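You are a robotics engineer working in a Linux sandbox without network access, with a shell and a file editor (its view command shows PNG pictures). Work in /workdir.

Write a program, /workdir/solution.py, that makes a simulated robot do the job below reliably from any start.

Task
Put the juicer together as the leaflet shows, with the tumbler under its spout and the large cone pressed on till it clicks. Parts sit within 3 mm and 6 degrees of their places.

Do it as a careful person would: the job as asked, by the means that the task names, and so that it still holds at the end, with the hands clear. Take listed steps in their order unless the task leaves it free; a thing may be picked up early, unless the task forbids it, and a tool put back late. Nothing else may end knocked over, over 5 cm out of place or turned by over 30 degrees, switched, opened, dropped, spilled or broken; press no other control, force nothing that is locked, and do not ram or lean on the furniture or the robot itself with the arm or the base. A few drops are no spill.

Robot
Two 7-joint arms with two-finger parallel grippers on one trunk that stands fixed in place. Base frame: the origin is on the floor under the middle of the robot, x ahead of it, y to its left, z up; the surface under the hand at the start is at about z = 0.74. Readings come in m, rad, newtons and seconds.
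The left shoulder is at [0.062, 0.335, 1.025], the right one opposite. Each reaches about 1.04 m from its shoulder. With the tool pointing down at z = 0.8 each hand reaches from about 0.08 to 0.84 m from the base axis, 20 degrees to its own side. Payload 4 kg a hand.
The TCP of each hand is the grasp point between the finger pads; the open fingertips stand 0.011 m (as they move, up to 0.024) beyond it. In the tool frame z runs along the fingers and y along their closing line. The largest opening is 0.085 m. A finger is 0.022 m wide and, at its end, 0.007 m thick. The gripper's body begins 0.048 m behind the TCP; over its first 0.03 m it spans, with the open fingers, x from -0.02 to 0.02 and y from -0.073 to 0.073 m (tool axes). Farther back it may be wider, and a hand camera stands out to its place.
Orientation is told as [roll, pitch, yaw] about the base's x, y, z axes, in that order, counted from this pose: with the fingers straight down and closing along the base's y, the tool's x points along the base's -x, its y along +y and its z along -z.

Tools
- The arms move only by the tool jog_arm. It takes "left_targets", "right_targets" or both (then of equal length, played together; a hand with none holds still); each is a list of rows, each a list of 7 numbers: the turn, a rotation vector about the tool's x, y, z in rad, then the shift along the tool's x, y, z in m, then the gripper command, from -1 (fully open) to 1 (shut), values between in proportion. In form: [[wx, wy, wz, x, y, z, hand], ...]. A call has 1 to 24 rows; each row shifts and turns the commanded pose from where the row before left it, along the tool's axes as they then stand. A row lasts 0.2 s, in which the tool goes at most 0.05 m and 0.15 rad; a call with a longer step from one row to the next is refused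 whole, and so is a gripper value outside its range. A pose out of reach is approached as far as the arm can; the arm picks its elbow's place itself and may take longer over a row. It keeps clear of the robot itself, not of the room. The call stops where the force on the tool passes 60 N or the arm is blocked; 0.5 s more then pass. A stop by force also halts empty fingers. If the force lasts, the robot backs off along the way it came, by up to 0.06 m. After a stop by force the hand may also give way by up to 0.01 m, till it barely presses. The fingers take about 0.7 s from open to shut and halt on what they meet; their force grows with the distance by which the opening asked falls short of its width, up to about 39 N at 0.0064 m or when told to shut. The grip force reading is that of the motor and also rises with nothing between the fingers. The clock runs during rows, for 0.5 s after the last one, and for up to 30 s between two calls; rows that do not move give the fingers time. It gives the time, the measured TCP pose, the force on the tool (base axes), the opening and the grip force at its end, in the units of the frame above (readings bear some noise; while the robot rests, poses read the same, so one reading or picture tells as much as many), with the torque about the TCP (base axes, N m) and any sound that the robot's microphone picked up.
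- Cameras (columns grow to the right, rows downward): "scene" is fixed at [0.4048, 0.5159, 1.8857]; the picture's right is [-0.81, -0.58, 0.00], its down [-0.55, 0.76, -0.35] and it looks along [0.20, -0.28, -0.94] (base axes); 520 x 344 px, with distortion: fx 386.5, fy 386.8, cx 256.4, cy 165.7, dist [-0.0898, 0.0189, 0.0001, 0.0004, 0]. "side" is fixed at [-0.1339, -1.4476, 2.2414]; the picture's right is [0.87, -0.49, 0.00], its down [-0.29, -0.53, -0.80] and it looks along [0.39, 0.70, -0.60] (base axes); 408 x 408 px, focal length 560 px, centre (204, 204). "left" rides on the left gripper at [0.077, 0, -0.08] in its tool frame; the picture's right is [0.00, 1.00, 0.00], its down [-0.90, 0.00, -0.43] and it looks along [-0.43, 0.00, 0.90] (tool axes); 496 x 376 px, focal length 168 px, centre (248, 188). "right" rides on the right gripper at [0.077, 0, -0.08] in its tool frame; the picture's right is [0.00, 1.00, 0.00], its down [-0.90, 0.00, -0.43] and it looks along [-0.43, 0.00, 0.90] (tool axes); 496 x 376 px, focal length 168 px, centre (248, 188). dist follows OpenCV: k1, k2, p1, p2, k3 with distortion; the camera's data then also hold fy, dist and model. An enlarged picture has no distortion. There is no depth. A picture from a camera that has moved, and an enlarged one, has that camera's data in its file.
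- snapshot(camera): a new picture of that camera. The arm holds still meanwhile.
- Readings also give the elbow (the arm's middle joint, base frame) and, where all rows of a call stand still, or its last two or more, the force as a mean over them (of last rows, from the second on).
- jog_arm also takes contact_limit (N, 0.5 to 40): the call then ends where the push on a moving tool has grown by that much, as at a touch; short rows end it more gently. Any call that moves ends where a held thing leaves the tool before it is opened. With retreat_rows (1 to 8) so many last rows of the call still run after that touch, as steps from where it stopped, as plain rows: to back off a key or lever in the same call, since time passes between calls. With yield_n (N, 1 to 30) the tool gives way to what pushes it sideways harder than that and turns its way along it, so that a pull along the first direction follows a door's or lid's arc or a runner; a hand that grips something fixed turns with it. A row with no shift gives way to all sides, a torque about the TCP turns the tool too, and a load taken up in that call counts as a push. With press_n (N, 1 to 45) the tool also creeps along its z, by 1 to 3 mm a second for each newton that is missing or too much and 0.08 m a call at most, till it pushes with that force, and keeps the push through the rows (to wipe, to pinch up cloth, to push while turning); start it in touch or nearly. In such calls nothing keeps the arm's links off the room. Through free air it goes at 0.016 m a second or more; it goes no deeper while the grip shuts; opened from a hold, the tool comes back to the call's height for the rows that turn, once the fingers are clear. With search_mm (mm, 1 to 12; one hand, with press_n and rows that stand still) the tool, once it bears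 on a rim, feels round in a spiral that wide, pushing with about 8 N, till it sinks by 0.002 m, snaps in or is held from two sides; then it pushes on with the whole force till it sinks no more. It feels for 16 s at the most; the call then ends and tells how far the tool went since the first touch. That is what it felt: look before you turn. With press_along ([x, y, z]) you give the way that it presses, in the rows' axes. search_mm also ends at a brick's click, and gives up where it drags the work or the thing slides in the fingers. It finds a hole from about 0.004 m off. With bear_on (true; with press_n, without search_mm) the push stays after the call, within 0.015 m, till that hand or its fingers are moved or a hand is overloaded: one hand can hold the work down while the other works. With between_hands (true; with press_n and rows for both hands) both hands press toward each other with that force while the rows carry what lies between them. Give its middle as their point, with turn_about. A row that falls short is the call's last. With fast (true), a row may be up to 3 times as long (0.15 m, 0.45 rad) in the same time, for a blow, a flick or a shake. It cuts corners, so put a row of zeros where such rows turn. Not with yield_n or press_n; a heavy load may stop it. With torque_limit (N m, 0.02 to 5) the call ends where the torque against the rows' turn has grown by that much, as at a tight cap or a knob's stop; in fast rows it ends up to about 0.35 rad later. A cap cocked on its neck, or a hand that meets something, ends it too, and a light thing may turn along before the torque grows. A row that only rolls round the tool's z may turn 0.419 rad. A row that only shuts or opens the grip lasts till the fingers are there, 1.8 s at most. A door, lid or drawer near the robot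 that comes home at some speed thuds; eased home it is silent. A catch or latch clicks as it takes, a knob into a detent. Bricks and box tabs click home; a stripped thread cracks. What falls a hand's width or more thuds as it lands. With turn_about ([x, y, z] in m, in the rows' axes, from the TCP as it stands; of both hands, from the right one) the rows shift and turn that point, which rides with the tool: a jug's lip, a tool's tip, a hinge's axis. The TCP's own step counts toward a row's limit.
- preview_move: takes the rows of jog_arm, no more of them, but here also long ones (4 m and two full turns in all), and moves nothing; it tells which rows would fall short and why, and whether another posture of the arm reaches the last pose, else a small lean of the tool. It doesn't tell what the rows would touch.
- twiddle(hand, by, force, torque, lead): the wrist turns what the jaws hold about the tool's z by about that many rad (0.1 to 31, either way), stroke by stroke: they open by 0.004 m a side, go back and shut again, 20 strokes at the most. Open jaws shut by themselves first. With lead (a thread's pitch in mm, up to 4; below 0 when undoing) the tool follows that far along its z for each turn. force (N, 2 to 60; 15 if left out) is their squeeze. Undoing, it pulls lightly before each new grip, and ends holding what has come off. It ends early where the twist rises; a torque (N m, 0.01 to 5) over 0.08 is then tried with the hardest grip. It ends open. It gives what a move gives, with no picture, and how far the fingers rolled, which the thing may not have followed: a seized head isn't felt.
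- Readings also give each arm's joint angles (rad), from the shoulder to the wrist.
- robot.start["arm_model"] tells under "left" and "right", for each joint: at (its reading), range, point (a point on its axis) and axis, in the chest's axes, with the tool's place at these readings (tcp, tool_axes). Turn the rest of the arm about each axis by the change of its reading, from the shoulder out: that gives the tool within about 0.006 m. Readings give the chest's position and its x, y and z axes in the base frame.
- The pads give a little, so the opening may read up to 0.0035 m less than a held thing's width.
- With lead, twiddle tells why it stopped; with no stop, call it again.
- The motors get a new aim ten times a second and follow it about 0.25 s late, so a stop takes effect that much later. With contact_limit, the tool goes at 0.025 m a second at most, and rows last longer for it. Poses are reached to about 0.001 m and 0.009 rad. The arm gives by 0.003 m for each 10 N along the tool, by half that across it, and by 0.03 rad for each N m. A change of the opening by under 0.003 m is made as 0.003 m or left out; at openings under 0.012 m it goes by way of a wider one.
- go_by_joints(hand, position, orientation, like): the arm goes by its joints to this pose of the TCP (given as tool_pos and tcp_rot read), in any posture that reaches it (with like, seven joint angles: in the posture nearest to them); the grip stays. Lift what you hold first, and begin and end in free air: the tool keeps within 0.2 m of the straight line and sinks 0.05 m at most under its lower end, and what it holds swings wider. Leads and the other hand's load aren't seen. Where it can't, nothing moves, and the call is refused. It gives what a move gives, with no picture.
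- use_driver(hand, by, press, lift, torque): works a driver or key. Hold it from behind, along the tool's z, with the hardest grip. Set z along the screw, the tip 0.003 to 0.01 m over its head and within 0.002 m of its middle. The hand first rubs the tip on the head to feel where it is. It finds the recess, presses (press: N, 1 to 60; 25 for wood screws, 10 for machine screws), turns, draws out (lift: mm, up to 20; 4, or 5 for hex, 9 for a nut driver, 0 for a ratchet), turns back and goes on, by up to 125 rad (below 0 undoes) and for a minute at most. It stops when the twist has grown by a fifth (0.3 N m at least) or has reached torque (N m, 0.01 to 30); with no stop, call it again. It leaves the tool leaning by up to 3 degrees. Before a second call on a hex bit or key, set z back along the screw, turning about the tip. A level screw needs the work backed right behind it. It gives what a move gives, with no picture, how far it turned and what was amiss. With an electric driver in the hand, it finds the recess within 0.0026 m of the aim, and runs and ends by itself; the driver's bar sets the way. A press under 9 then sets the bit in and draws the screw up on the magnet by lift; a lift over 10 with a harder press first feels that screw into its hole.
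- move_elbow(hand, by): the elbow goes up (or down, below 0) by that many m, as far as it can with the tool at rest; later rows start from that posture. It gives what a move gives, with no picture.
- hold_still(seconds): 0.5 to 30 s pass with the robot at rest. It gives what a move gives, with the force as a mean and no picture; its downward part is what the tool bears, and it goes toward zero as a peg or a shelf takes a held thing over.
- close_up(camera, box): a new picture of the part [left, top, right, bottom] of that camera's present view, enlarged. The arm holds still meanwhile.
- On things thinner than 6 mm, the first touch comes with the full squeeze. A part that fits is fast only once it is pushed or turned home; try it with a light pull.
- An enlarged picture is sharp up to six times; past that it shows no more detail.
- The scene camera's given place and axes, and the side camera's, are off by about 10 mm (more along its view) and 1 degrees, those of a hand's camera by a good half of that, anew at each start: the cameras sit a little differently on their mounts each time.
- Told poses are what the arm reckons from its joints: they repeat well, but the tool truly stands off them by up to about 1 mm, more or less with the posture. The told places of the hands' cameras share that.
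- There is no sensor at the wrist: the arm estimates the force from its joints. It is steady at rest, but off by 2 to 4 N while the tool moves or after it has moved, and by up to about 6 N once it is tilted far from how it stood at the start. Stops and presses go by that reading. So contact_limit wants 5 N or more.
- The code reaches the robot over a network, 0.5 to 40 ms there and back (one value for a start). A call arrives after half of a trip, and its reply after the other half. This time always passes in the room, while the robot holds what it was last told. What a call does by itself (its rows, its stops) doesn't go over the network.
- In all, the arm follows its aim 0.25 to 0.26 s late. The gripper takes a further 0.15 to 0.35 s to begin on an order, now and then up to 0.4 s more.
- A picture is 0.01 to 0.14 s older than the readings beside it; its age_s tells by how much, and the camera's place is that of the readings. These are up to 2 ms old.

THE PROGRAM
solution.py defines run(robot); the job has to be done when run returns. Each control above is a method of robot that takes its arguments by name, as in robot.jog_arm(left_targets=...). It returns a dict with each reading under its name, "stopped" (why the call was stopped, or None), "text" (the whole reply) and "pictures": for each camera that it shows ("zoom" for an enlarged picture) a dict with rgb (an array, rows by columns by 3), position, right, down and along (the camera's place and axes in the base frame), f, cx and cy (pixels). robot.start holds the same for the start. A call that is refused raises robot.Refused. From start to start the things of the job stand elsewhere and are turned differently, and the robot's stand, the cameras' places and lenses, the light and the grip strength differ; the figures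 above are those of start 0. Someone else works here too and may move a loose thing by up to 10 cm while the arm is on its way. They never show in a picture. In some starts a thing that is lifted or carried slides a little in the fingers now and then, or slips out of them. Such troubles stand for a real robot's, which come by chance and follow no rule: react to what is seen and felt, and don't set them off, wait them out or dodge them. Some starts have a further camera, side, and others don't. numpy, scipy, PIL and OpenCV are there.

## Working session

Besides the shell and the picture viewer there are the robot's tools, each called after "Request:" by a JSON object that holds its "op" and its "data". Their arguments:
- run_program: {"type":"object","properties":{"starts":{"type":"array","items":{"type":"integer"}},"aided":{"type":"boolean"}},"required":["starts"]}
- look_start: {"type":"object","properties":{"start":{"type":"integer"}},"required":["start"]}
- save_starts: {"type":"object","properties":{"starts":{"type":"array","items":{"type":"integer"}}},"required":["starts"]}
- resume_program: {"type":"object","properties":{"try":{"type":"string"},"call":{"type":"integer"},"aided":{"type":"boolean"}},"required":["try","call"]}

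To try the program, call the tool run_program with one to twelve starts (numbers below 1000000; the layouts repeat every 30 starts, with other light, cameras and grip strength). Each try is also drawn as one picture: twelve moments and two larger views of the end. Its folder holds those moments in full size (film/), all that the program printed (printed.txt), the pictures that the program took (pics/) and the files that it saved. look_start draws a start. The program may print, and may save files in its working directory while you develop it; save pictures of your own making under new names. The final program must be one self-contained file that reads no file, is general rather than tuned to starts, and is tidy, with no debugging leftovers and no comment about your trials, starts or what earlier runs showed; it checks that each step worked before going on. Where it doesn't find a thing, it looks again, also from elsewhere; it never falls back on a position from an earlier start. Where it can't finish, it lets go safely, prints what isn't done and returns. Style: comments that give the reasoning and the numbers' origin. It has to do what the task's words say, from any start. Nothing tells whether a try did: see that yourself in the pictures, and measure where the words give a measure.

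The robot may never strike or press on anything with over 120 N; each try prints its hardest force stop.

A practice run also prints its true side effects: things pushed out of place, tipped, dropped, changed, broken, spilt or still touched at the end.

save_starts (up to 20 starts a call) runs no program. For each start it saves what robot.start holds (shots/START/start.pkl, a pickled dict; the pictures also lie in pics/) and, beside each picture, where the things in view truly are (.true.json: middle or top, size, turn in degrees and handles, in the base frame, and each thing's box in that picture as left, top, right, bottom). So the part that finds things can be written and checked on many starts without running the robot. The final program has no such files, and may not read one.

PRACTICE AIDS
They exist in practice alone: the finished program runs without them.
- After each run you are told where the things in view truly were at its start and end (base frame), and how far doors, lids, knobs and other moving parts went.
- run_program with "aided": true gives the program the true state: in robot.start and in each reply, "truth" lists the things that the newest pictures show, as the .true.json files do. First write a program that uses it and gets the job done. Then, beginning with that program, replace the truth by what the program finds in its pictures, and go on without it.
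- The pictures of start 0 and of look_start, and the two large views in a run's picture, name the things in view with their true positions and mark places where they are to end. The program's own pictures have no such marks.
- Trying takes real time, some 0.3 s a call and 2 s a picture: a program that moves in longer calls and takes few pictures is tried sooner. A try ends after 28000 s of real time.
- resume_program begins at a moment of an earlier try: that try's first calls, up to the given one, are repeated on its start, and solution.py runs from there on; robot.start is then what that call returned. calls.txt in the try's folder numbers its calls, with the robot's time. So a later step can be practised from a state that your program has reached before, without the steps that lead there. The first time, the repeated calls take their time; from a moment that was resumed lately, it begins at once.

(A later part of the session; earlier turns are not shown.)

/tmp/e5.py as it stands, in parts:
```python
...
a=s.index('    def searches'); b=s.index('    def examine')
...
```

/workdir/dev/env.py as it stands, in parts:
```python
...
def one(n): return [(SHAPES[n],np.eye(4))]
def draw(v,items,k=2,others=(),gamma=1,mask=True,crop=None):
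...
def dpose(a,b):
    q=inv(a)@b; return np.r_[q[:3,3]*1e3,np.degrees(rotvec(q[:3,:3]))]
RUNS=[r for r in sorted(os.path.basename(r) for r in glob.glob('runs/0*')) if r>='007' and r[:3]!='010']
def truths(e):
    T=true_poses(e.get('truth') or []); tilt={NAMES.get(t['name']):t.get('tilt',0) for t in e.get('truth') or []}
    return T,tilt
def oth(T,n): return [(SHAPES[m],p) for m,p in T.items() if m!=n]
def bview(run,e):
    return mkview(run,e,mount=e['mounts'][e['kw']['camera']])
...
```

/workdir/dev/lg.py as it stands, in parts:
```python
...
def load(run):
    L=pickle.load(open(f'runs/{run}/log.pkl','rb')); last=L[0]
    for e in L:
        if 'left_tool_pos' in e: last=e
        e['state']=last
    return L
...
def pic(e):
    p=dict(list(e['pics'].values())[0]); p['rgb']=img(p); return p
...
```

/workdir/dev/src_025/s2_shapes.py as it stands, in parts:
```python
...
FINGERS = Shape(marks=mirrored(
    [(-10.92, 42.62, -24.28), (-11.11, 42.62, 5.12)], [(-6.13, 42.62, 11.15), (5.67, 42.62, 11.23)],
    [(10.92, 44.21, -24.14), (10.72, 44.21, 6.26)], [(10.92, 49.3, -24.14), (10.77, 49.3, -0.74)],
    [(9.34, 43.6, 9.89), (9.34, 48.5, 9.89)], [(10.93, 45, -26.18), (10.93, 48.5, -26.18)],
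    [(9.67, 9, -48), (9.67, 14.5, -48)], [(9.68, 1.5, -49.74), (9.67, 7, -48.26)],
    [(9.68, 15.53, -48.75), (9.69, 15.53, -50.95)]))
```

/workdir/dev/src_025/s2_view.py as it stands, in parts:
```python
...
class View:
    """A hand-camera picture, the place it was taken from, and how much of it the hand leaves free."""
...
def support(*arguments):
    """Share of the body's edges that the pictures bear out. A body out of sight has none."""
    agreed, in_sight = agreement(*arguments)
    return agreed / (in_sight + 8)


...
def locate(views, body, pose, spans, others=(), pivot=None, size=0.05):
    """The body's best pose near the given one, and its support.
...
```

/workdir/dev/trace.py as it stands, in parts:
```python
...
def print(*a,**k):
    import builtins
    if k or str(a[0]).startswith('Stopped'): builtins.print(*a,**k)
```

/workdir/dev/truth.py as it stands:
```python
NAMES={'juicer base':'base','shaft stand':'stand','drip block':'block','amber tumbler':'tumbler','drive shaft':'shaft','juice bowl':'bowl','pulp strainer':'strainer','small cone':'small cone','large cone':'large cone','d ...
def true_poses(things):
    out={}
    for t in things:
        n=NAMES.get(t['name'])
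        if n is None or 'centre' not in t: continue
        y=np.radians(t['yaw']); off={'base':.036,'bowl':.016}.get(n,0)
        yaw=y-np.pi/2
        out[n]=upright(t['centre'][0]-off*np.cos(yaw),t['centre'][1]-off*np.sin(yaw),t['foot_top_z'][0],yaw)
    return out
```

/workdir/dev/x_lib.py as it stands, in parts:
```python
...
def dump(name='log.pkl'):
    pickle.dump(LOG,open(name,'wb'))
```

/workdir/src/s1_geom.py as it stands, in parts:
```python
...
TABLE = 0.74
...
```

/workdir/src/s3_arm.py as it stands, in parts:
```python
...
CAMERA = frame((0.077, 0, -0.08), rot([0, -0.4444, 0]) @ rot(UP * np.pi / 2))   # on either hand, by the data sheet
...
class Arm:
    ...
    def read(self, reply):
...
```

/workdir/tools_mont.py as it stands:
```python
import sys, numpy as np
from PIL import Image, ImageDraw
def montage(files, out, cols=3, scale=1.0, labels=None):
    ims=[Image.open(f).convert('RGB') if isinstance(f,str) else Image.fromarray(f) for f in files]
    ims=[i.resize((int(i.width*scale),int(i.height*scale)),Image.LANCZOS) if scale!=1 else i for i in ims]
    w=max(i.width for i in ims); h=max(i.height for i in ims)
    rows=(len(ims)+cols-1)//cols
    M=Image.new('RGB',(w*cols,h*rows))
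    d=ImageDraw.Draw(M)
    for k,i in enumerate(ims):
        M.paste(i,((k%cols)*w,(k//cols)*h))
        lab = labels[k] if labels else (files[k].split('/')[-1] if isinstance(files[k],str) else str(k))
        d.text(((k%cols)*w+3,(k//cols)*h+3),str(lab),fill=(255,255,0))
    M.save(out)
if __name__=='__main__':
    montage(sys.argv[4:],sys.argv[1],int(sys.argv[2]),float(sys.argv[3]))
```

View /workdir/runs/026_start125/film.png

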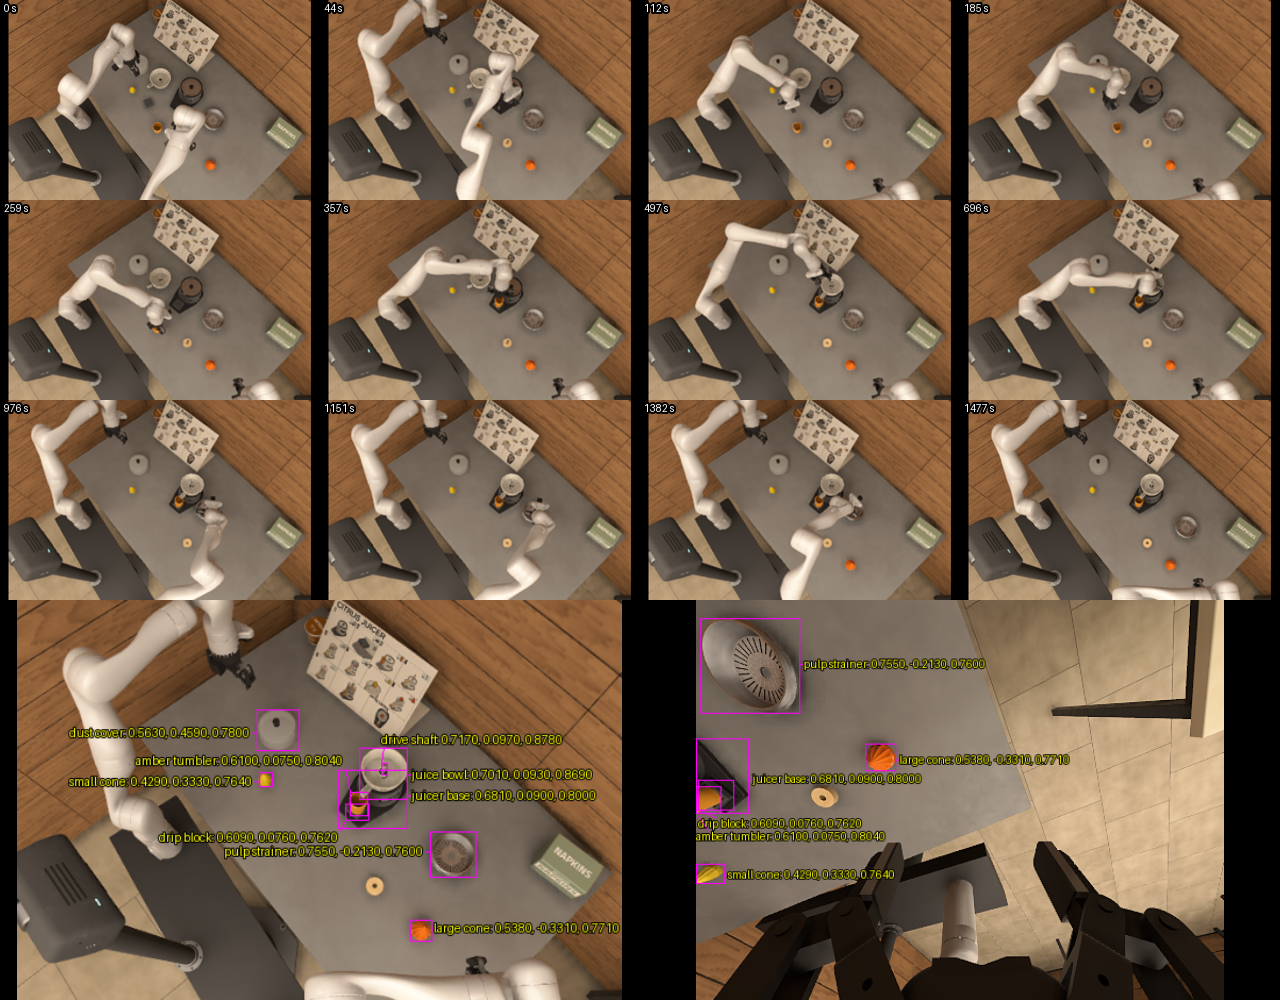

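```bash
cd /workdir; sed -n '1,/======== strainer/p' runs/026_start125/trace.txt | cut -c1-150 | sed 's/  */ /g' | grep -v "lower\|examine" | head -170
```

```text
 0 0.0 unwind left
 1 8.5 unwind right
 9 23.4 survey left
 25 45.1 survey right
 33 63.6 candidates base 1 z0 tilt 0.0/0 err [ 2.5 -1.1 0.0] yaw -0.5
 33 63.6 candidates cover 1 z0 tilt 0.0/0 err [3.7 0.0 0.0]
 33 63.6 candidates bowl 1 z0 tilt 0.0/0 err [ 3.7 -0.5 0.0] yaw 0.9
 33 63.6 candidates strainer 1 z0 tilt 0.0/0 err [0.4 0.3 0.0]
 33 63.6 candidates tumbler 1 z0 tilt 0.0/0 err [3.1 1.0 0.0]
 33 63.6 candidates large cone 1 z0 tilt 0.0/0 err [ 0.2 -0.2 0.0]
 33 63.6 candidates small cone 1 z0 tilt 0.0/0 err [ 1.0 -0.3 0.0] yaw -26.0
 33 63.6 candidates stand 1 z0 tilt 0.0/0 err [ 0.1 -0.7 0.0]
 33 63.6 candidates block 1 z0 tilt 0.0/0 err [1.0 0.2 0.0] yaw 88.7
 33 63.6 attend ======== base
 36 100.4 fit confirm1 base 0.63 tilt 0.0/0 err [ 3.0 -0.7 0.0] yaw -0.9 moved [0.6 0.1 0.0]
 36 100.4 attend ======== block
 38 105.7 fit confirm1 block 0.83 tilt 0.0/0 err [ 2.0 -0.4 0.0] yaw -0.4 moved [ 1.0 -0.6 0.0]
 38 105.7 misfit 65.44 
 38 105.7 take left lean -10/-10
 41 109.8 fit measure1 block 0.79 tilt 0.0/0 err [ 2.5 -0.2 0.0] yaw -0.4 moved [0.5 0.2 0.0]
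 48 114.7 fit measure1 block 0.73 tilt 0.0/0 err [ 2.3 -0.0 0.0] yaw -0.4 moved [-0.1 0.2 0.0]
 49 116.7 take gap 54.1
 51 117.6 fit check_hold1 block 0.74 tilt 0.0/0 err [1.9 0.0 0.1] yaw -0.4 moved [-0.2 -0.0 0.0]
 51 117.6 seat 
 53 121.0 fit check_hold1 block 0.83 tilt 0.2/0 err [ 0.7 -1.7 3.1] yaw 0.3 moved [-2.3 -0.9 1.9]
 55 122.3 fit check_hold1 block 0.82 tilt 0.3/0 err [ 1.4 -2.1 2.4] yaw -0.7 moved [ 0.0 -0.0 0.0]
 57 124.2 work_in TRUE rel [128.2 -2.4 30.0] yaw 0 tilt 0
 63 136.9 STOP stopped in row 3 (left hand): it sank and bears again, or is held from two sides; the commanded pose is now th
 64 136.9 fit check_hold1 block 0.80 tilt 1.1/1 err [ 0.6 -1.8 2.7] yaw -0.3 moved [-0.0 0.0 0.0]
 70 153.2 STOP stopped in row 3 (left hand): it sank and bears again, or is held from two sides; the commanded pose is now th
 71 153.2 fit check_hold1 block 0.81 tilt 1.3/1 err [ 0.9 -2.3 2.2] yaw 0.4 moved [ 0.0 -0.1 0.0]
 79 176.1 fit check_hold1 block 0.79 tilt 0.9/1 err [ 1.0 -2.1 2.6] yaw 0.2 moved [-0.0 0.1 0.0]
 80 177.4 TROUBLE in work_in it does not go down
 81 177.4 set_down 
 85 186.0 fit check_hold1 block 0.74 tilt 0.2/0 err [ 2.1 -0.7 1.9] yaw 0.0 moved [ 0.1 -0.2 0.0]
 93 195.9 fit confirm1 base 0.72 tilt 0.0/0 err [ 2.8 -2.0 0.0] yaw -0.0 moved [0.0 1.5 0.0]
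 95 199.9 fit confirm1 block 0.86 tilt 0.0/0 err [ 1.8 0.4 -0.0] yaw -0.1 moved [-0.2 0.4 0.0]
 95 199.9 misfit 59.82 
 98 209.2 fit confirm1 base 0.84 tilt 0.0/0 err [ 0.9 -1.4 0.0] yaw 0.1 moved [-1.8 0.6 0.0]
 98 209.2 take right lean 15/15
 101 213.0 fit measure1 block 0.87 tilt 0.0/0 err [-0.6 0.5 0.0] yaw -0.1 moved [-2.4 0.2 0.0]
 108 219.2 fit measure1 block 0.81 tilt 0.0/0 err [-0.1 0.5 0.0] yaw -0.1 moved [0.5 0.0 0.0]
 109 221.3 take gap 54.1
 111 222.2 fit check_hold1 block 0.80 tilt 0.1/0 err [ 0.4 -0.2 -0.1] yaw -0.2 moved [ 0.3 -0.0 0.0]
 111 222.2 seat 
 113 225.3 fit check_hold1 block 0.79 tilt 0.4/1 err [ 0.6 -0.6 -0.6] yaw -0.3 moved [ 0.0 -0.0 0.0]
 114 225.3 fit sight_juicer1 base 0.75 tilt 0.0/0 err [ 0.5 -0.6 0.0] yaw 0.1 moved [-0.4 0.8 0.0]
 115 227.8 work_in TRUE rel [129.9 1.1 34.0] yaw 180 tilt 1
 120 233.2 work_in [-0.3 0.2 -0.2]
 127 240.4 fit sight_juicer1 base 0.82 tilt 0.0/0 err [ 0.6 -0.3 0.0] yaw 0.2 moved [-0.0 0.3 0.0]
 128 240.4 fit confirm1 block 0.90 tilt 0.0/0 err [-0.1 0.4 0.0] yaw 0.1 moved [0.0 0.2 0.0]
 128 240.4 misfit 0.02 TRUE rel [109.5 1.0 14.0] yaw 180 tilt 0
 128 240.4 attend ======== tumbler
 130 245.9 fit confirm1 tumbler 0.91 tilt 0.0/0 err [-0.4 0.3 0.0] moved [-3.5 -0.7 0.0]
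 130 245.9 misfit 68.35 
 133 254.2 fit confirm1 base 0.74 tilt 0.0/0 err [ 2.2 -2.8 0.0] yaw -0.2 moved [ 1.7 -2.6 0.0]
 133 254.2 take left lean 0/0
 136 258.0 fit measure1 tumbler 0.66 tilt 0.0/0 err [ 0.6 -0.8 0.0] moved [ 1.0 -1.1 0.0]
 143 263.2 fit measure1 tumbler 0.63 tilt 0.0/0 err [-0.4 -1.3 0.0] moved [-1.0 -0.6 0.0]
 144 265.2 take gap 52.4
 146 266.1 fit check_hold1 tumbler 0.65 tilt 1.5/0 err [-1.2 -1.5 -2.6] moved [ 0.3 -0.7 -2.0]
 146 266.1 seat 
 148 269.6 fit check_hold1 tumbler 0.69 tilt 0.5/2 err [-0.2 -1.1 -1.5] moved [ 0.1 -0.1 0.0]
 149 269.6 fit sight_juicer1 base 0.49 tilt 0.0/0 err [ 0.2 -2.3 -0.0] yaw -0.2 moved [-2.0 0.5 0.0]
 150 271.9 work_in TRUE rel [126.8 0.7 45.0] yaw 139 tilt 2
 155 277.1 work_in [ 0.4 0.2 -1.4]
 162 283.4 fit sight_juicer1 base 0.69 tilt 0.0/0 err [ 1.7 -2.6 -0.0] yaw 0.2 moved [ 1.4 -0.1 0.0]
 163 283.4 fit confirm1 tumbler 0.61 tilt 0.0/0 err [ 0.8 -2.7 0.0] moved [ 2.2 -0.5 0.0]
 165 289.3 fit confirm2 tumbler 0.82 tilt 0.0/0 err [ 1.1 -1.0 0.0] moved [2.5 1.1 0.0]
 165 289.3 misfit 0.72 TRUE rel [108.4 0.2 30.0] yaw 136 tilt 0
 165 289.3 take left lean 0/0
 168 293.8 fit measure1 tumbler 0.56 tilt 0.0/0 err [ 2.6 -0.9 0.0] moved [1.5 0.2 0.0]
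 175 299.0 fit measure1 tumbler 0.60 tilt 0.0/0 err [ 2.6 -1.3 0.0] moved [-0.0 -0.4 0.0]
 176 301.1 take gap 53.1
 179 303.5 fit check_hold1 tumbler 0.88 tilt 0.4/0 err [ 1.7 -0.7 1.9] moved [-0.9 -0.6 2.1]
 179 303.5 seat 
 181 304.9 fit check_hold1 tumbler 0.88 tilt 0.4/0 err [ 1.6 -0.8 1.7] moved [-0.0 -0.0 0.0]
 183 306.5 work_in TRUE rel [130.1 2.1 43.0] yaw 136 tilt 0
 185 309.5 work_in [ 0.8 -0.8 1.9]
 193 320.6 fit sight_juicer1 base 0.72 tilt 0.0/0 err [ 1.7 -3.3 -0.0] yaw 0.3 moved [ 0.0 -0.7 0.0]
 194 320.6 fit confirm1 tumbler 0.57 tilt 0.0/0 err [ 1.1 -2.9 0.0] moved [-1.0 -2.0 0.0]
 196 326.4 fit confirm2 tumbler 0.90 tilt 0.4/0 err [ 0.9 -2.4 3.2] moved [-1.0 -1.5 3.2]
 196 326.4 misfit 0.70 TRUE rel [110.7 1.8 30.0] yaw 136 tilt 0
 196 326.4 take left lean 0/0
 200 335.5 fit measure1 tumbler 0.79 tilt 0.4/0 err [ 2.0 -0.3 3.2] moved [1.1 2.0 0.0]
 207 340.6 fit measure1 tumbler 0.60 tilt 0.4/0 err [ 2.6 -1.1 3.2] moved [ 0.5 -0.8 0.0]
 208 342.6 take gap 51.5
 211 345.0 fit check_hold1 tumbler 0.86 tilt 0.4/0 err [ 1.1 -1.2 2.0] moved [-0.9 -0.8 -1.3]
 211 345.0 seat 
 213 346.5 fit check_hold1 tumbler 0.87 tilt 0.4/0 err [ 1.6 -2.1 1.3] moved [ 0.1 -0.0 0.0]
 214 346.5 fit sight_juicer1 base 0.54 tilt 0.0/0 err [ 1.5 -2.9 -0.0] yaw -0.5 moved [-0.1 -0.1 0.0]
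 215 348.5 work_in TRUE rel [129.9 1.1 43.0] yaw 136 tilt 0
 218 352.0 work_in [ 0.9 -0.2 2.0]
 225 358.8 fit sight_juicer1 base 0.69 tilt 0.0/0 err [ 1.8 -3.8 -0.0] yaw -0.1 moved [ 0.2 -0.6 0.0]
 226 358.8 fit confirm1 tumbler 0.58 tilt 0.0/0 err [ 1.0 -1.9 0.0] moved [ 1.2 -0.5 0.0]
 228 364.8 fit confirm2 tumbler 0.90 tilt 0.3/0 err [ 0.5 -2.4 3.2] moved [ 0.9 -1.1 3.2]
 228 364.8 misfit 0.71 TRUE rel [108.6 1.2 30.0] yaw 135 tilt 0
 228 364.8 attend ======== shaft
 230 368.6 fit confirm1 stand 0.51 tilt 0.0/0 err [-0.3 -2.6 0.0] moved [-0.4 -1.9 0.0]
 232 372.6 fit confirm2 stand 0.77 tilt 0.0/0 err [ 1.4 -2.3 0.0] moved [ 1.3 -1.6 0.0]
 234 377.8 fit confirm1 shaft 0.73 tilt 0.0/0 err [ 0.5 -2.4 0.0] yaw -0.4 moved [-0.9 -0.1 0.0]
 234 377.8 misfit 46.30 
 234 377.8 take left lean 15/15
 237 380.8 fit measure1 shaft 0.61 tilt 0.0/0 err [ 0.9 -1.8 0.0] yaw -0.4 moved [0.4 0.6 0.0]
 244 385.9 fit measure1 shaft 0.67 tilt 0.0/0 err [ 0.8 -0.7 0.0] yaw -0.4 moved [-0.1 1.1 0.0]
 245 387.4 take gap 12.0
 247 389.1 fit check_hold1 shaft 0.65 tilt 0.0/0 err [ 1.4 -1.0 -0.3] yaw -0.4 moved [-0.1 -0.3 0.0]
 247 389.1 seat 
 249 394.5 fit check_hold1 shaft 0.67 tilt 0.1/0 err [1.2 0.1 0.1] yaw -0.3 moved [ 0.1 -0.2 0.0]
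 250 394.5 fit sight_juicer1 base 0.71 tilt 0.0/0 err [ 2.5 -1.4 -0.0] yaw 0.4 moved [0.6 2.6 0.0]
 250 394.5 work_in TRUE rel [ -0.9 4.1 134.0] yaw 60 tilt 0
 256 418.7 work_in [-0.9 0.1 0.3]
 264 426.9 fit sight_juicer1 base 0.75 tilt 0.0/0 err [ 2.7 -2.0 -0.0] yaw 0.5 moved [ 0.3 -0.6 0.0]
 265 426.9 fit confirm1 shaft 0.74 tilt 0.0/0 err [ 0.8 -2.6 0.0] yaw 0.0 moved [-1.0 -1.3 0.0]
 265 426.9 misfit 0.21 TRUE rel [ -0.7 -0.0 105.0] yaw 61 tilt 0
 265 426.9 attend ======== bowl
 267 431.0 fit confirm1 bowl 0.72 tilt 0.0/0 err [ 2.1 -0.9 0.0] yaw 0.1 moved [-1.6 -0.7 0.0]
 270 441.2 fit confirm2 bowl 0.81 tilt 0.0/0 err [ 1.9 -0.6 0.0] yaw -0.2 moved [-1.9 -0.4 0.0]
 270 441.2 misfit 30.53 
 270 441.2 take left lean 15/15
 274 454.4 fit measure1 bowl 0.64 tilt 0.0/0 err [2.5 0.1 0.0] yaw -0.2 moved [0.6 0.7 0.0]
 281 459.8 fit measure1 bowl 0.56 tilt 0.0/0 err [ 2.4 -1.3 0.0] yaw -0.2 moved [-0.1 -1.3 0.0]
 282 461.8 take gap 32.9
 284 462.7 fit check_hold1 bowl 0.77 tilt 0.3/0 err [ 1.7 -0.8 1.6] yaw 0.0 moved [-0.2 0.3 1.8]
 284 462.7 seat 
 287 470.6 fit check_hold1 bowl 0.72 tilt 0.2/0 err [ 0.5 -0.4 2.3] yaw -0.6 moved [-0.0 -0.1 0.0]
 288 470.6 work_in TRUE rel [ -1.2 0.8 182.0] yaw 1 tilt 0
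 294 481.1 work_in [-0.7 0.3 2.4]
 301 488.1 fit sight_juicer1 base 0.67 tilt 0.0/0 err [ 2.5 -0.6 -0.0] yaw 1.4 moved [-0.4 2.0 0.0]
 302 488.1 fit confirm1 bowl 0.50 tilt 0.0/0 err [-1.2 -1.5 0.0] yaw 0.1 moved [-2.6 -0.3 0.0]
 304 493.3 fit confirm2 bowl 0.81 tilt 0.2/0 err [ 0.6 -1.2 3.4] yaw -0.8 moved [-0.7 -0.3 3.4]
 304 493.3 misfit 0.75 TRUE rel [ -1.2 0.8 105.0] yaw 1 tilt 0
 304 493.3 take left lean 15/15
 307 501.4 fit measure1 bowl 0.75 tilt 0.2/0 err [ 0.9 -1.1 3.4] yaw -0.8 moved [0.3 0.1 0.0]
 312 505.0 fit measure1 bowl 0.65 tilt 0.2/0 err [ 0.6 -0.5 3.4] yaw -0.8 moved [-0.3 0.5 0.0]
 313 507.0 take gap 31.5
 315 510.3 fit check_hold1 bowl 0.71 tilt 0.3/0 err [ 0.7 -0.5 2.7] yaw 0.2 moved [ 0.2 -0.1 -1.0]
 315 510.3 seat 
 317 512.0 fit check_hold1 bowl 0.70 tilt 0.1/0 err [ 1.3 -1.0 2.9] yaw -0.4 moved [0.0 0.0 0.0]
 318 512.0 work_in TRUE rel [ -1.6 -1.5 183.0] yaw 2 tilt 0
 321 518.9 fit check_hold1 bowl 0.67 tilt 0.4/0 err [ 1.7 -3.8 1.8] yaw 7.6 moved [ 0.2 -0.1 0.0]
 327 524.1 fit check_hold1 bowl 0.68 tilt 0.6/0 err [ 1.9 -3.5 1.9] yaw 8.4 moved [ 0.0 -0.0 0.0]
 334 530.4 fit check_hold1 bowl 0.69 tilt 0.2/1 err [ 1.9 -3.6 2.1] yaw 8.5 moved [0.0 0.0 0.0]
 341 537.1 fit check_hold1 bowl 0.69 tilt 5.0/5 err [ 1.6 -3.4 1.8] yaw 7.7 moved [-1.4 0.2 0.6]
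 348 542.9 fit check_hold1 bowl 0.71 tilt 0.1/0 err [ 1.0 -3.5 2.4] yaw 7.7 moved [0.0 0.0 0.0]
 355 554.0 STOP stopped in row 3 (left hand): it sank and bears again, or is held from two sides; the commanded pose is now th
 357 571.1 fit check_hold1 bowl 0.71 tilt 5.0/5 err [ 1.0 -3.1 2.0] yaw 7.8 moved [-0.8 0.4 0.7]
 364 580.9 STOP stopped in row 3 (left hand): it sank and bears again, or is held from two sides; the commanded pose is now th
 365 594.6 STOP stopped in row 3 (left hand): it sank and bears again, or is held from two sides; the commanded pose is now th
 365 594.6 work_in [ 0.3 -3.0 2.0]
 372 600.8 fit sight_juicer1 base 0.62 tilt 0.0/0 err [ 2.0 -1.1 -0.0] yaw 1.3 moved [-0.4 -0.5 0.0]
 373 600.8 fit confirm1 bowl 0.46 tilt 0.0/0 err [ 0.6 -3.7 0.0] yaw 7.5 moved [-1.7 -3.2 0.0]
 375 605.9 fit confirm2 bowl 0.82 tilt 0.4/0 err [ 1.0 -0.8 3.2] yaw 0.2 moved [-0.9 -2.4 3.1]
 375 605.9 misfit 0.68 TRUE rel [ -0.2 1.4 105.0] yaw -2 tilt 0
 375 605.9 take left lean 20/20
 378 614.7 fit measure1 bowl 0.77 tilt 0.4/0 err [ 2.4 -1.0 3.2] yaw 0.2 moved [ 1.3 -0.2 0.0]
 385 620.1 fit measure1 bowl 0.66 tilt 0.4/0 err [ 0.7 -1.4 3.2] yaw 0.2 moved [-1.6 -0.4 0.0]
 386 621.5 take gap 31.5
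 388 624.9 fit check_hold1 bowl 0.77 tilt 4.6/4 err [ 0.7 -3.8 2.1] yaw 6.8 moved [ 1.6 0.6 -1.0]
 388 624.9 seat 
 390 626.6 fit check_hold1 bowl 0.76 tilt 0.1/0 err [ 1.0 -3.4 1.9] yaw 7.0 moved [0.0 0.0 0.0]
 391 626.6 work_in TRUE rel [ 0.3 -0.6 182.0] yaw -6 tilt 0
 398 636.9 fit check_hold1 bowl 0.67 tilt 0.1/2 err [ 1.1 -3.2 1.9] yaw 7.6 moved [0.3 0.2 0.0]
 405 642.7 fit check_hold1 bowl 0.73 tilt 5.3/6 err [ 1.8 -3.6 2.7] yaw 7.4 moved [-1.6 -0.8 0.3]
 411 647.8 fit check_hold1 bowl 0.74 tilt 0.1/0 err [ 1.6 -3.3 2.6] yaw 7.2 moved [-0.0 -0.0 0.0]
 418 654.3 fit check_hold1 bowl 0.71 tilt 0.3/3 err [ 0.9 -4.0 1.8] yaw 7.2 moved [0.2 0.1 0.0]
 425 660.6 fit check_hold1 bowl 0.68 tilt 0.4/3 err [ 1.3 -4.0 1.6] yaw 7.3 moved [-0.0 -0.0 0.0]
 432 674.0 STOP stopped in row 3 (left hand): it sank and bears again, or is held from two sides; the commanded pose is now th
 434 691.1 fit check_hold1 bowl 0.74 tilt 5.3/6 err [ 1.3 -3.9 2.3] yaw 7.0 moved [-1.8 -1.1 0.9]
 441 701.6 STOP stopped in row 3 (left hand): it sank and bears again, or is held from two sides; the commanded pose is now th
```

```bash
cd /workdir && sed -n '/^ 441/,/======== strainer/p' runs/026_start125/trace.txt | cut -c1-150 | sed 's/  */ /g'; cat dev/c3.py; cat dev/lg.py | head -30; cat > dev/t_cal.py <<'E'
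exec(open('dev/env.py').read())
run=sys.argv[1]; L=load(run); ims=[]
for s in ('left','right'):
    E=[e for e in L if e['call']=='close_up' and 'calibrate' in e['tag'] and e['kw']['camera']==s and e['kw']['box'][0]>5]
    M=next(e for e in L[::-1] if 'mounts' in e)['mounts'][s]
    print(s,len(E),dpose(CAMERA,M))
    for e in E[:3]:
        v=View(pic(e),np.eye(4),M); v.rgb=pic(e)['rgb']; print(v.rgb.shape,v.focal,support([v],[(FINGERS,np.eye(4))],np.eye(4),()))
        ims.append(draw(v,[([(FINGERS,np.eye(4))],np.eye(4))],k=1,gamma=.5,mask=False))
cv2.imwrite('v/a.png',np.vstack([np.hstack(ims[:3]),np.hstack(ims[3:])])[...,::-1])
E
python dev/t_cal.py 026_start125
```

```text
 441 701.6 STOP stopped in row 3 (left hand): it sank and bears again, or is held from two sides; the commanded pose is now th
 442 711.5 STOP stopped in row 3 (left hand): it sank and bears again, or is held from two sides; the commanded pose is now th
 442 711.5 lower 1.9 F [0.0 0.5 0.7] searched
 442 711.5 work_in [ 0.6 -2.3 1.9]
 447 716.7 examine bowl
 449 719.0 fit sight_juicer1 base 0.66 tilt 0.0/0 err [ 2.7 -0.0 -0.0] yaw 1.4 moved [0.7 1.1 0.0]
 450 719.0 fit confirm1 bowl 0.48 tilt 0.0/0 err [ 1.1 -2.8 0.0] yaw 0.6 moved [-0.4 -3.1 0.0]
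 452 724.3 fit confirm2 bowl 0.83 tilt 0.2/0 err [ 1.6 -1.8 2.4] yaw -0.1 moved [ 0.2 -2.3 2.5]
 452 724.3 misfit 0.55 TRUE rel [ -0.2 0.9 105.0] yaw 0 tilt 0
 452 724.3 attend ======== strainer
import sys; sys.path[:0]=['dev','.']
from vis0 import *
from scipy.optimize import least_squares
pts=pickle.load(open('dev/pts.pkl','rb')); fix=pickle.load(open('dev/fix2.pkl','rb'))
for (s,a),f in fix.items():
    L=[e for e in pickle.load(open(f'runs/006_start{s}/log.pkl','rb')) if e['arm']==a]
    e0=[e for e in L if e['tag']=='fingers'][0]; v0=View(e0['pic'],f)
    Mp=e0['R'].T@(v0.c-e0['p']); MR=e0['R'].T@v0.C
    E=[e for e in L if e['tag']=='block']
    t=[t for t in E[0]['truth'] if t['name']=='drip block'][0]
    rel=np.array([np.r_[e['R'].T@(View(e['pic']).c-e['p']),Rot.from_matrix(e0['R'].T@View(e0['pic']).C@(e['R'].T@View(e['pic']).C).T).as_rotvec()] for e in L])
    print(s,a,t['centre'],t['yaw'],'told mount mean',rel.mean(0)*1000,'sd',rel.std(0)*1000)
    for mode in (0,1):
        X=[]
        for e,p in zip(E,pts[s,a]):
            v=View(e['pic'],f)
            if mode: v.c=e['p']+e['R']@Mp; v.C=e['R']@MR
            def rr(x): return (v.proj(np.array([[sx*.02205,sy*.02,0] for sx in(-1,1) for sy in (-1,1)])@Rz(x[3]).T+x[:3])-p).ravel()
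            X.append(least_squares(rr,[*t['centre'][:2],.756,np.radians(t['yaw'])],x_scale=1e-3).x)
        X=np.array(X); print('   mode',mode,'mean',X.mean(0)*1000,'sd',X.std(0)*1000)
        if mode==0: print((X-X.mean(0)).T*1000)
import pickle,sys,cv2,numpy as np
sys.path[:0]=['.']
from tools_mont import montage
def load(run):
    L=pickle.load(open(f'runs/{run}/log.pkl','rb')); last=L[0]
    for e in L:
        if 'left_tool_pos' in e: last=e
        e['state']=last
    return L
def img(p): return cv2.imdecode(p['png'],1)
def pic(e):
    p=dict(list(e['pics'].values())[0]); p['rgb']=img(p); return p
if __name__=='__main__':
    run,pat,cols,sc=sys.argv[1:5]
    import re
    E=[e for r in run.split(',') for e in load(r) if e['pics'] and e['call']!='start' and re.search(pat,e['tag'])]
    montage([pic(e)['rgb'] for e in E],'v/a.png',int(cols),float(sc),[f"{e['n']} {e['tag']}" for e in E]); print(len(E))
left 3 [-0.2 -1.5  7.7 -0.6 -0.1 -0.1]
(376, 496, 3) 302.8 [0.9]
(376, 496, 3) 302.8 [0.9]
(376, 496, 3) 302.8 [0.9]
right 3 [-7.2 -3.4  0.5 -0.0  0.7  0.3]
(376, 496, 3) 302.8 [0.9]
(376, 496, 3) 302.8 [0.9]
(376, 496, 3) 302.8 [0.9]
```

View /workdir/v/a.png

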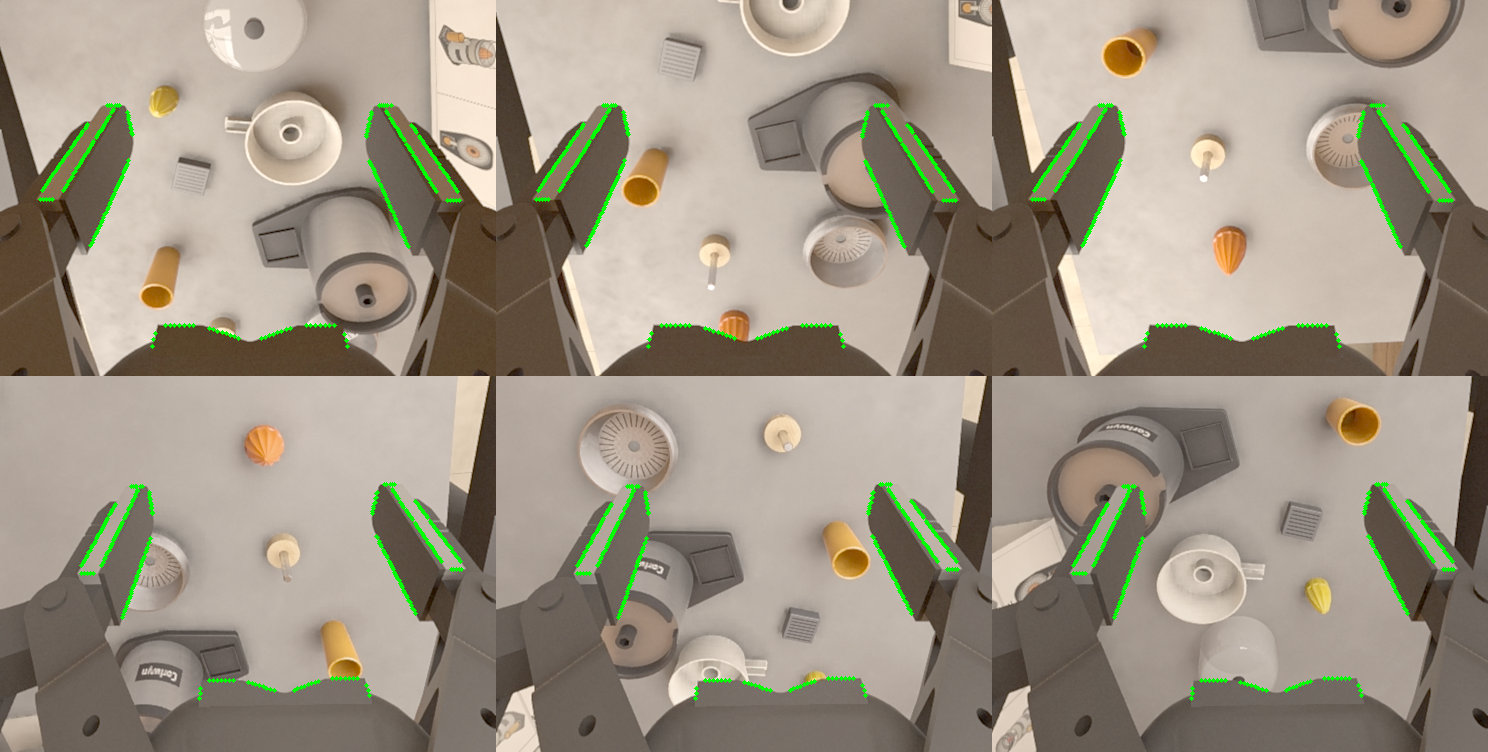

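```bash
cd /workdir && grep -l "best.pkl" dev/*.py; cat dev/bund.py | head -70
```

```text
dev/bund.py
dev/env.py
exec(open('dev/env.py').read())
np.set_printoptions(precision=2)
def bundle(run,verbose=True):
    E=[e for e in shots(run,'(measure:[a-z ]+|sight_juicer)$') if 'mounts' in e]
    items=[]; objs={}
    for e in E:
        T,tl=truths(e); v=bview(run,e); n=e['tag'].split(':')[-1] if not e['tag'].endswith('juicer') else 'base'
        for m in {n}|({'bowl','strainer','tumbler'} if n=='base' else set()):
            if m in T and tl[m]==0 and m not in('cover','shaft') and apart(T[m],T.get(n,T[m]))<.2:
                key=(m,tuple(np.round(T[m][:3,3],4))); objs.setdefault(key,T[m]); items.append((v,key,oth(T,m)))
    K=list(objs); x=np.zeros(13+4*len(K)); sig=np.r_[[.005]*3,[.02]*3,[.005]*3,[.02]*3,.002,[.0005,.0005,.0002,.008]*len(K)]
    def place(x,v,key):
        i=6*(v.side=='right'); M=frame(x[i:i+3],rot(x[i+3:i+6])); j=13+4*K.index(key)
        return v.camera@inv(M)@inv(v.camera)@shifted(objs[key]@spin(x[j+3]),x[j:j+3]+UP*x[12])
    for reach in (.003,.002,.001,.0007):
        H=np.diag(1/sig**2); g=x/sig**2; rs=[]
        for v,key,O in items:
            P=place(x,v,key); pts,nr=v.edges(one(key[0]),P,O,150)
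            if len(pts)<5: continue
            mm=v.pixel(P[:3,3]); px=max(2,round(reach/mm)); f,tr=v.match(pts,nr,px); loc=apply(inv(P),pts)
            res=lambda x:((v.project(apply(place(x,v,key),loc))-f)*nr).sum(1)*mm
            r=res(x); i=6*(v.side=='right'); j=13+4*K.index(key); idx=[*range(i,i+6),12,*range(j,j+4)]
            J=np.column_stack([(res(x+1e-5*np.eye(len(x))[k])-r)/1e-5 for k in idx]); w=tr/(1+(r/mm/(.4*px))**2)/.003**2
            H[np.ix_(idx,idx)]+=J.T@(J*w[:,None]); g[idx]+=J.T@(w*r)
        x=x-np.linalg.solve(H,g)
    M={s:E[-1]['mounts'][s]@frame(x[i:i+3],rot(x[i+3:i+6])) for s,i in(('left',0),('right',6))}
    print(run,'L',x[:3]*1e3,np.degrees(x[3:6]),'R',x[6:9]*1e3,np.degrees(x[9:12]),'table',round(x[12]*1e3,2))
    return M
if __name__=='__main__':
    B=pickle.load(open('dev/best.pkl','rb')) if os.path.exists('dev/best.pkl') else {}
    for run in RUNS:
        if re.search(sys.argv[1],run) and len(load(run))>150:
            for s,m in bundle(run).items(): B[run,s]=m
    pickle.dump(B,open('dev/best.pkl','wb'))
```

```bash
cd /workdir && (timeout 560 python dev/bund.py '^026_start(125|108|105|12[0-3])' 2>&1 | tail -12); python - <<'E'
exec(open('dev/env.py').read())
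np.set_printoptions(precision=2)
for run in [r for r in RUNS if r[:3] in('026',)]:
    L=load(run); out=[]
    for s in ('left','right'):
        e=next(e for e in L if e['call']=='close_up' and e['kw']['camera']==s)
        out+=[s,round(L[0]['pics'][s]['f'],1),round(pic(e)['f'],1),e['state'][s+'_finger_gap']]
    print(run,*out)
E
```

```text
026_start105 L [ 0.22 -0.30  0.17] [-0.05 -0.06 -0.03] R [ 0.63 -0.08 -0.30] [ 0.21 -0.02 -0.00] table -0.54
026_start108 L [ 0.38  0.38 -0.81] [ 0.27 -0.07  0.02] R [ 0.01  0.35 -0.62] [ 0.23 -0.02  0.03] table 0.4
026_start120 L [-0.34  0.18 -0.37] [0.00 0.06 0.20] R [ 0.26  0.72 -0.44] [0.17 0.01 0.24] table 0.22
026_start121 L [ 0.53  0.03 -0.98] [-0.15 -0.05  0.06] R [ 0.65  0.01 -0.07] [ 0.06 -0.01  0.07] table 0.23
026_start122 L [ 0.85  0.08 -0.24] [-0.14 -0.15 -0.14] R [ 0.07  0.27 -0.46] [-0.08 -0.05 -0.03] table 1.07
026_start123 L [-0.08 -0.10  0.08] [-0.02 -0.04 -0.01] R [ 0.04  0.38 -0.06] [0.16 0.05 0.01] table -0.1
026_start125 L [ 0.60 -0.17 -0.64] [-0.13 -0.29  0.03] R [ 0.30  0.73 -0.43] [ 0.28  0.01 -0.18] table 0.65
026_start105 left 168.5 302.8 0.085 right 168.5 302.8 0.085
026_start106 left 168.5 302.8 0.0851 right 168.5 302.8 0.0851
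026_start107 left 168.5 302.8 0.0852 right 168.5 302.8 0.0852
026_start108 left 168.5 302.8 0.0851 right 168.5 302.8 0.0851
026_start109 left 168.5 302.8 0.0852 right 168.5 302.8 0.0852
026_start120 left 168.5 302.8 0.0853 right 168.5 302.8 0.0853
026_start121 left 168.5 302.8 0.0851 right 168.5 302.8 0.0851
026_start122 left 168.5 302.8 0.085 right 168.5 302.8 0.085
026_start123 left 168.5 302.8 0.0851 right 168.5 302.8 0.0851
026_start124 left 168.5 302.8 0.0851 right 168.5 302.8 0.0851
026_start125 left 168.5 302.8 0.0851 right 168.5 302.8 0.0851
026_start126 left 168.5 302.8 0.0853 right 168.5 302.8 0.0853
```

```bash
cd /workdir && cat > dev/t_z.py <<'E'
exec(open('dev/env.py').read())
np.set_printoptions(precision=1)
OUT={}
for run in [r for r in RUNS if re.search(sys.argv[1],r)]:
    L=load(run); B=next(e for e in L if 'belief' in e and e['belief']['block'] is not None)['belief']
    for s in ('left','right'):
        V=[bview(run,e) for e in L[:40] if e['call']=='close_up' and e['tag'].endswith('survey') and e['kw']['camera']==s]
        zs=[]
        for n in ('base','bowl','strainer','tumbler','large cone','small cone','stand','block'):
            P,sh=locate(V,one(n),B[n],[.003,.003,.005,0,0,0],oth({k:v for k,v in B.items() if v is not None},n))
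            zs.append(((P[2,3]-TABLE)*1e3,sh))
        near=[]
        for e in L:
            m=re.search(r'measure:([a-z ]+)$',e['tag'])
            if m and e['call']=='close_up' and e['kw']['camera']==s and m[1] not in('shaft',):
                T,tl=truths(e)
                if m[1] not in T or tl[m[1]]: continue
                p=e['belief'][m[1]].copy(); p[2,3]=T[m[1]][2,3]
                P,sh=locate([bview(run,e)],one(m[1]),p,[.003,.003,.004,0,0,0],oth(T,m[1]))
                if sh>.6: near.append((P-T[m[1]])[:3,3]*1e3)
                if len(near)>9: break
        zs=np.array(zs); near=np.array(near).reshape(-1,3); OUT[run,s]=zs,near
        print(run,s[0],zs[:,0],'med %.1f'%np.median(zs[:,0]),'| near',len(near),np.median(near,0) if len(near) else '',flush=True)
pickle.dump(OUT,open('/tmp/z_%s.pkl'%sys.argv[2],'wb'))
E
(python dev/t_z.py '^026' a > /tmp/za.txt 2>&1 &  python dev/t_z.py '^025' b > /tmp/zb.txt 2>&1; wait); cat /tmp/za.txt /tmp/zb.txt
```

```text
026_start105 l [-0.6  0.1 -1.6  1.0 -0.5 -2.3  0.3  0.8] med -0.2 | near 9 [ 0.0  0.3 -0.3]
026_start105 r [ 0.1  1.2 -0.6  0.2  0.2 -0.1  0.9  1.1] med 0.2 | near 6 [-1.1  0.4 -0.4]
026_start106 l [ 0.5  2.9  0.1 -3.1  1.8 -1.0  1.4 -1.3] med 0.3 | near 10 [1.0 0.2 0.4]
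026_start106 r [ 0.5  2.7 -1.2  0.6 -0.5  0.8  0.4  1.1] med 0.6 | near 4 [-0.2  0.3 -0.1]
026_start107 l [ 0.1  1.0  0.0 -1.9  0.0 -0.5  0.7 -1.1] med 0.0 | near 9 [-0.2  0.1 -0.3]
026_start107 r [-0.1  4.3 -2.2 -5.6 -2.4  1.8 -0.3  1.0] med -0.2 | near 6 [ 0.4 -0.3  0.5]
026_start108 l [-0.1 -0.5  1.4  1.8  1.1 -0.9  1.5 -1.1] med 0.5 | near 9 [-0.3  0.4 -0.1]
026_start108 r [ 0.6  3.9 -2.4  2.0 -2.2  0.9  0.5  1.3] med 0.8 | near 10 [-0.0 -0.2  0.0]
026_start109 l [ 0.7  2.3  1.7  1.0  0.3 -0.8  2.4 -0.8] med 0.8 | near 10 [ 0.3 -0.1  0.2]
026_start109 r [ 0.4  3.6 -1.2  2.1 -2.1  1.4  0.7  1.1] med 0.9 | near 4 [0.3 0.3 1.2]
026_start120 l [-0.4  0.5 -1.0 -5.8 -3.1 -0.9 -0.9 -1.4] med -1.0 | near 10 [ 0.1 -0.5 -0.3]
026_start120 r [-1.1  0.4 -1.3  0.6 -0.7  0.5 -0.2 -0.7] med -0.5 | near 2 [ 0.4  0.4 -0.2]
026_start121 l [-2.5 -3.1  0.0 -5.4 -0.2 -2.2 -0.8  0.5] med -1.5 | near 6 [-0.2  0.6 -0.9]
026_start121 r [ 0.3  3.2  0.1 -1.4  0.1 -0.4 -0.2 -0.3] med -0.1 | near 9 [-0.1  1.0  0.6]
026_start122 l [-1.2  0.9 -2.6  0.0  0.8 -2.5 -1.1 -0.4] med -0.7 | near 9 [ 1.1 -0.0  0.5]
026_start122 r [-0.2  0.5 -1.4  0.6 -0.8  0.1  0.2 -0.4] med -0.1 | near 6 [ 0.4 -0.2  0.6]
026_start123 l [ 0.1  2.0  0.5 -0.1  0.3 -1.5  1.6  0.9] med 0.4 | near 9 [0.2 0.0 0.1]
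026_start123 r [ 1.6  2.9 -0.3  0.1 -1.7  1.7  0.7  1.1] med 0.9 | near 6 [ 0.0 -0.1 -0.1]
026_start124 l [-0.0  0.7 -0.1  0.3 -0.9 -2.4  0.9 -0.1] med -0.1 | near 6 [1.3 0.8 0.4]
026_start124 r [-1.0  0.9 -2.1  0.5 -2.4  1.0 -0.1  0.4] med 0.1 | near 8 [ 0.1 -0.5  0.2]
026_start125 l [ 0.4  0.8  1.5 -4.2  1.0 -2.3  1.3 -1.9] med 0.6 | near 10 [ 1.9 -1.3  1.7]
026_start125 r [-0.9  2.0 -1.5  0.3 -2.1  0.4  0.6 -0.2] med 0.1 | near 2 [-0.3  0.5  0.2]
026_start126 l [-0.4  0.2  1.2  2.0 -0.8 -2.4  0.9 -0.7] med -0.1 | near 9 [ 0.3  0.3 -0.3]
026_start126 r [-0.3  1.4 -1.0 -0.6  0.6  0.3  1.0  0.5] med 0.4 | near 6 [0.2 0.2 0.2]
025_start100 l [ 0.3 -0.5  0.7  0.9  2.0 -1.9  1.0  0.2] med 0.5 | near 10 [0.0 0.0 0.2]
025_start100 r [-0.1  2.9 -1.1  0.4 -1.7  1.0  1.0  0.3] med 0.4 | near 4 [ 0.3 -0.8 -0.0]
025_start101 l [ 0.1  1.2 -0.3 -0.9 -1.4 -2.5  1.0 -0.9] med -0.6 | near 8 [-0.2 -0.1 -0.1]
025_start101 r [-0.6  1.0 -0.7 -3.2 -1.9  2.2  1.1 -0.8] med -0.7 | near 6 [ 0.1 -0.1  0.1]
025_start102 l [ 0.5  0.2 -0.8  1.6  0.8 -1.8  0.3 -0.2] med 0.2 | near 9 [-0.6  0.8 -0.7]
025_start102 r [ 1.4  3.0 -2.1 -0.3 -1.3  1.7 -0.5  1.5] med 0.6 | near 10 [0.1 0.1 0.1]
025_start103 l [ 0.4  1.4 -1.2 -0.2 -0.1 -1.4  1.0 -0.6] med -0.1 | near 6 [-0.1  0.3 -0.1]
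025_start103 r [-1.4  2.3 -1.5 -6.3 -1.6 -0.4 -0.0 -0.5] med -0.9 | near 7 [ 0.4 -0.8 -0.2]
025_start104 l [-0.3  0.0 -0.3  0.6 -0.2 -2.0 -0.3 -1.8] med -0.3 | near 10 [0.1 0.3 0.1]
025_start104 r [-0.7  0.3 -1.8 -0.3 -0.6  0.9 -0.8 -0.2] med -0.4 | near 4 [-0.4  0.1 -0.0]
025_start92 l [-0.3  0.1 -0.5  0.5  0.7 -1.9  1.1  0.6] med 0.3 | near 8 [ 0.1 -0.2  0.1]
025_start92 r [-0.3  2.1 -0.0 -0.8 -0.8  0.8  0.4  0.3] med 0.1 | near 6 [-0.5  1.0 -0.3]
025_start94 l [ 0.3  0.7  0.3  0.2 -1.0 -1.9  0.6  0.1] med 0.3 | near 6 [ 0.1 -0.1 -0.4]
025_start94 r [-1.9  1.7 -2.6  0.3 -2.5  0.8  0.9 -0.1] med 0.1 | near 9 [-0.1  0.5 -0.2]
025_start95 l [ 1.2  0.7  1.9 -0.4  1.7 -1.8  1.5 -0.7] med 0.9 | near 10 [1.1 0.0 0.9]
025_start95 r [ 0.2  2.8 -0.7 -1.4 -1.3  2.5  1.1  0.6] med 0.4 | near 2 [-0.5 -0.1 -0.1]
025_start96 l [ 0.8  0.6  1.4  0.7  0.8 -1.6  2.3  0.6] med 0.7 | near 8 [ 0.5  1.2 -0.1]
025_start96 r [ 0.3  1.6 -0.6 -1.6  0.9  2.0  0.9  0.2] med 0.6 | near 8 [-0.2  0.0 -0.3]
025_start97 l [-0.8  0.3 -0.7  0.3  0.7 -0.3  0.3 -0.1] med 0.1 | near 10 [-0.3  0.2 -0.3]
025_start97 r [-0.9  2.2 -1.3 -5.2 -2.6 -0.2 -0.6 -2.4] med -1.1 | near 4 [ 0.0  0.3 -0.2]
025_start98 l [-0.5 -0.6 -1.1  0.7  0.0 -1.3  1.2 -1.3] med -0.5 | near 10 [-1.2 -0.6 -0.6]
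025_start98 r [-1.5  3.0 -2.5 -1.4 -1.7  0.2  0.2  0.3] med -0.6 | near 4 [-0.4  0.7 -0.7]
025_start99 l [ 0.6  0.0  1.0 -2.3  1.0 -0.7  1.2  0.4] med 0.5 | near 10 [-0.1  0.2 -0.0]
025_start99 r [ 0.8  3.3 -0.5  1.8 -1.1  2.5  1.2  1.0] med 1.1 | near 4 [ 0.3 -0.3 -0.2]
```

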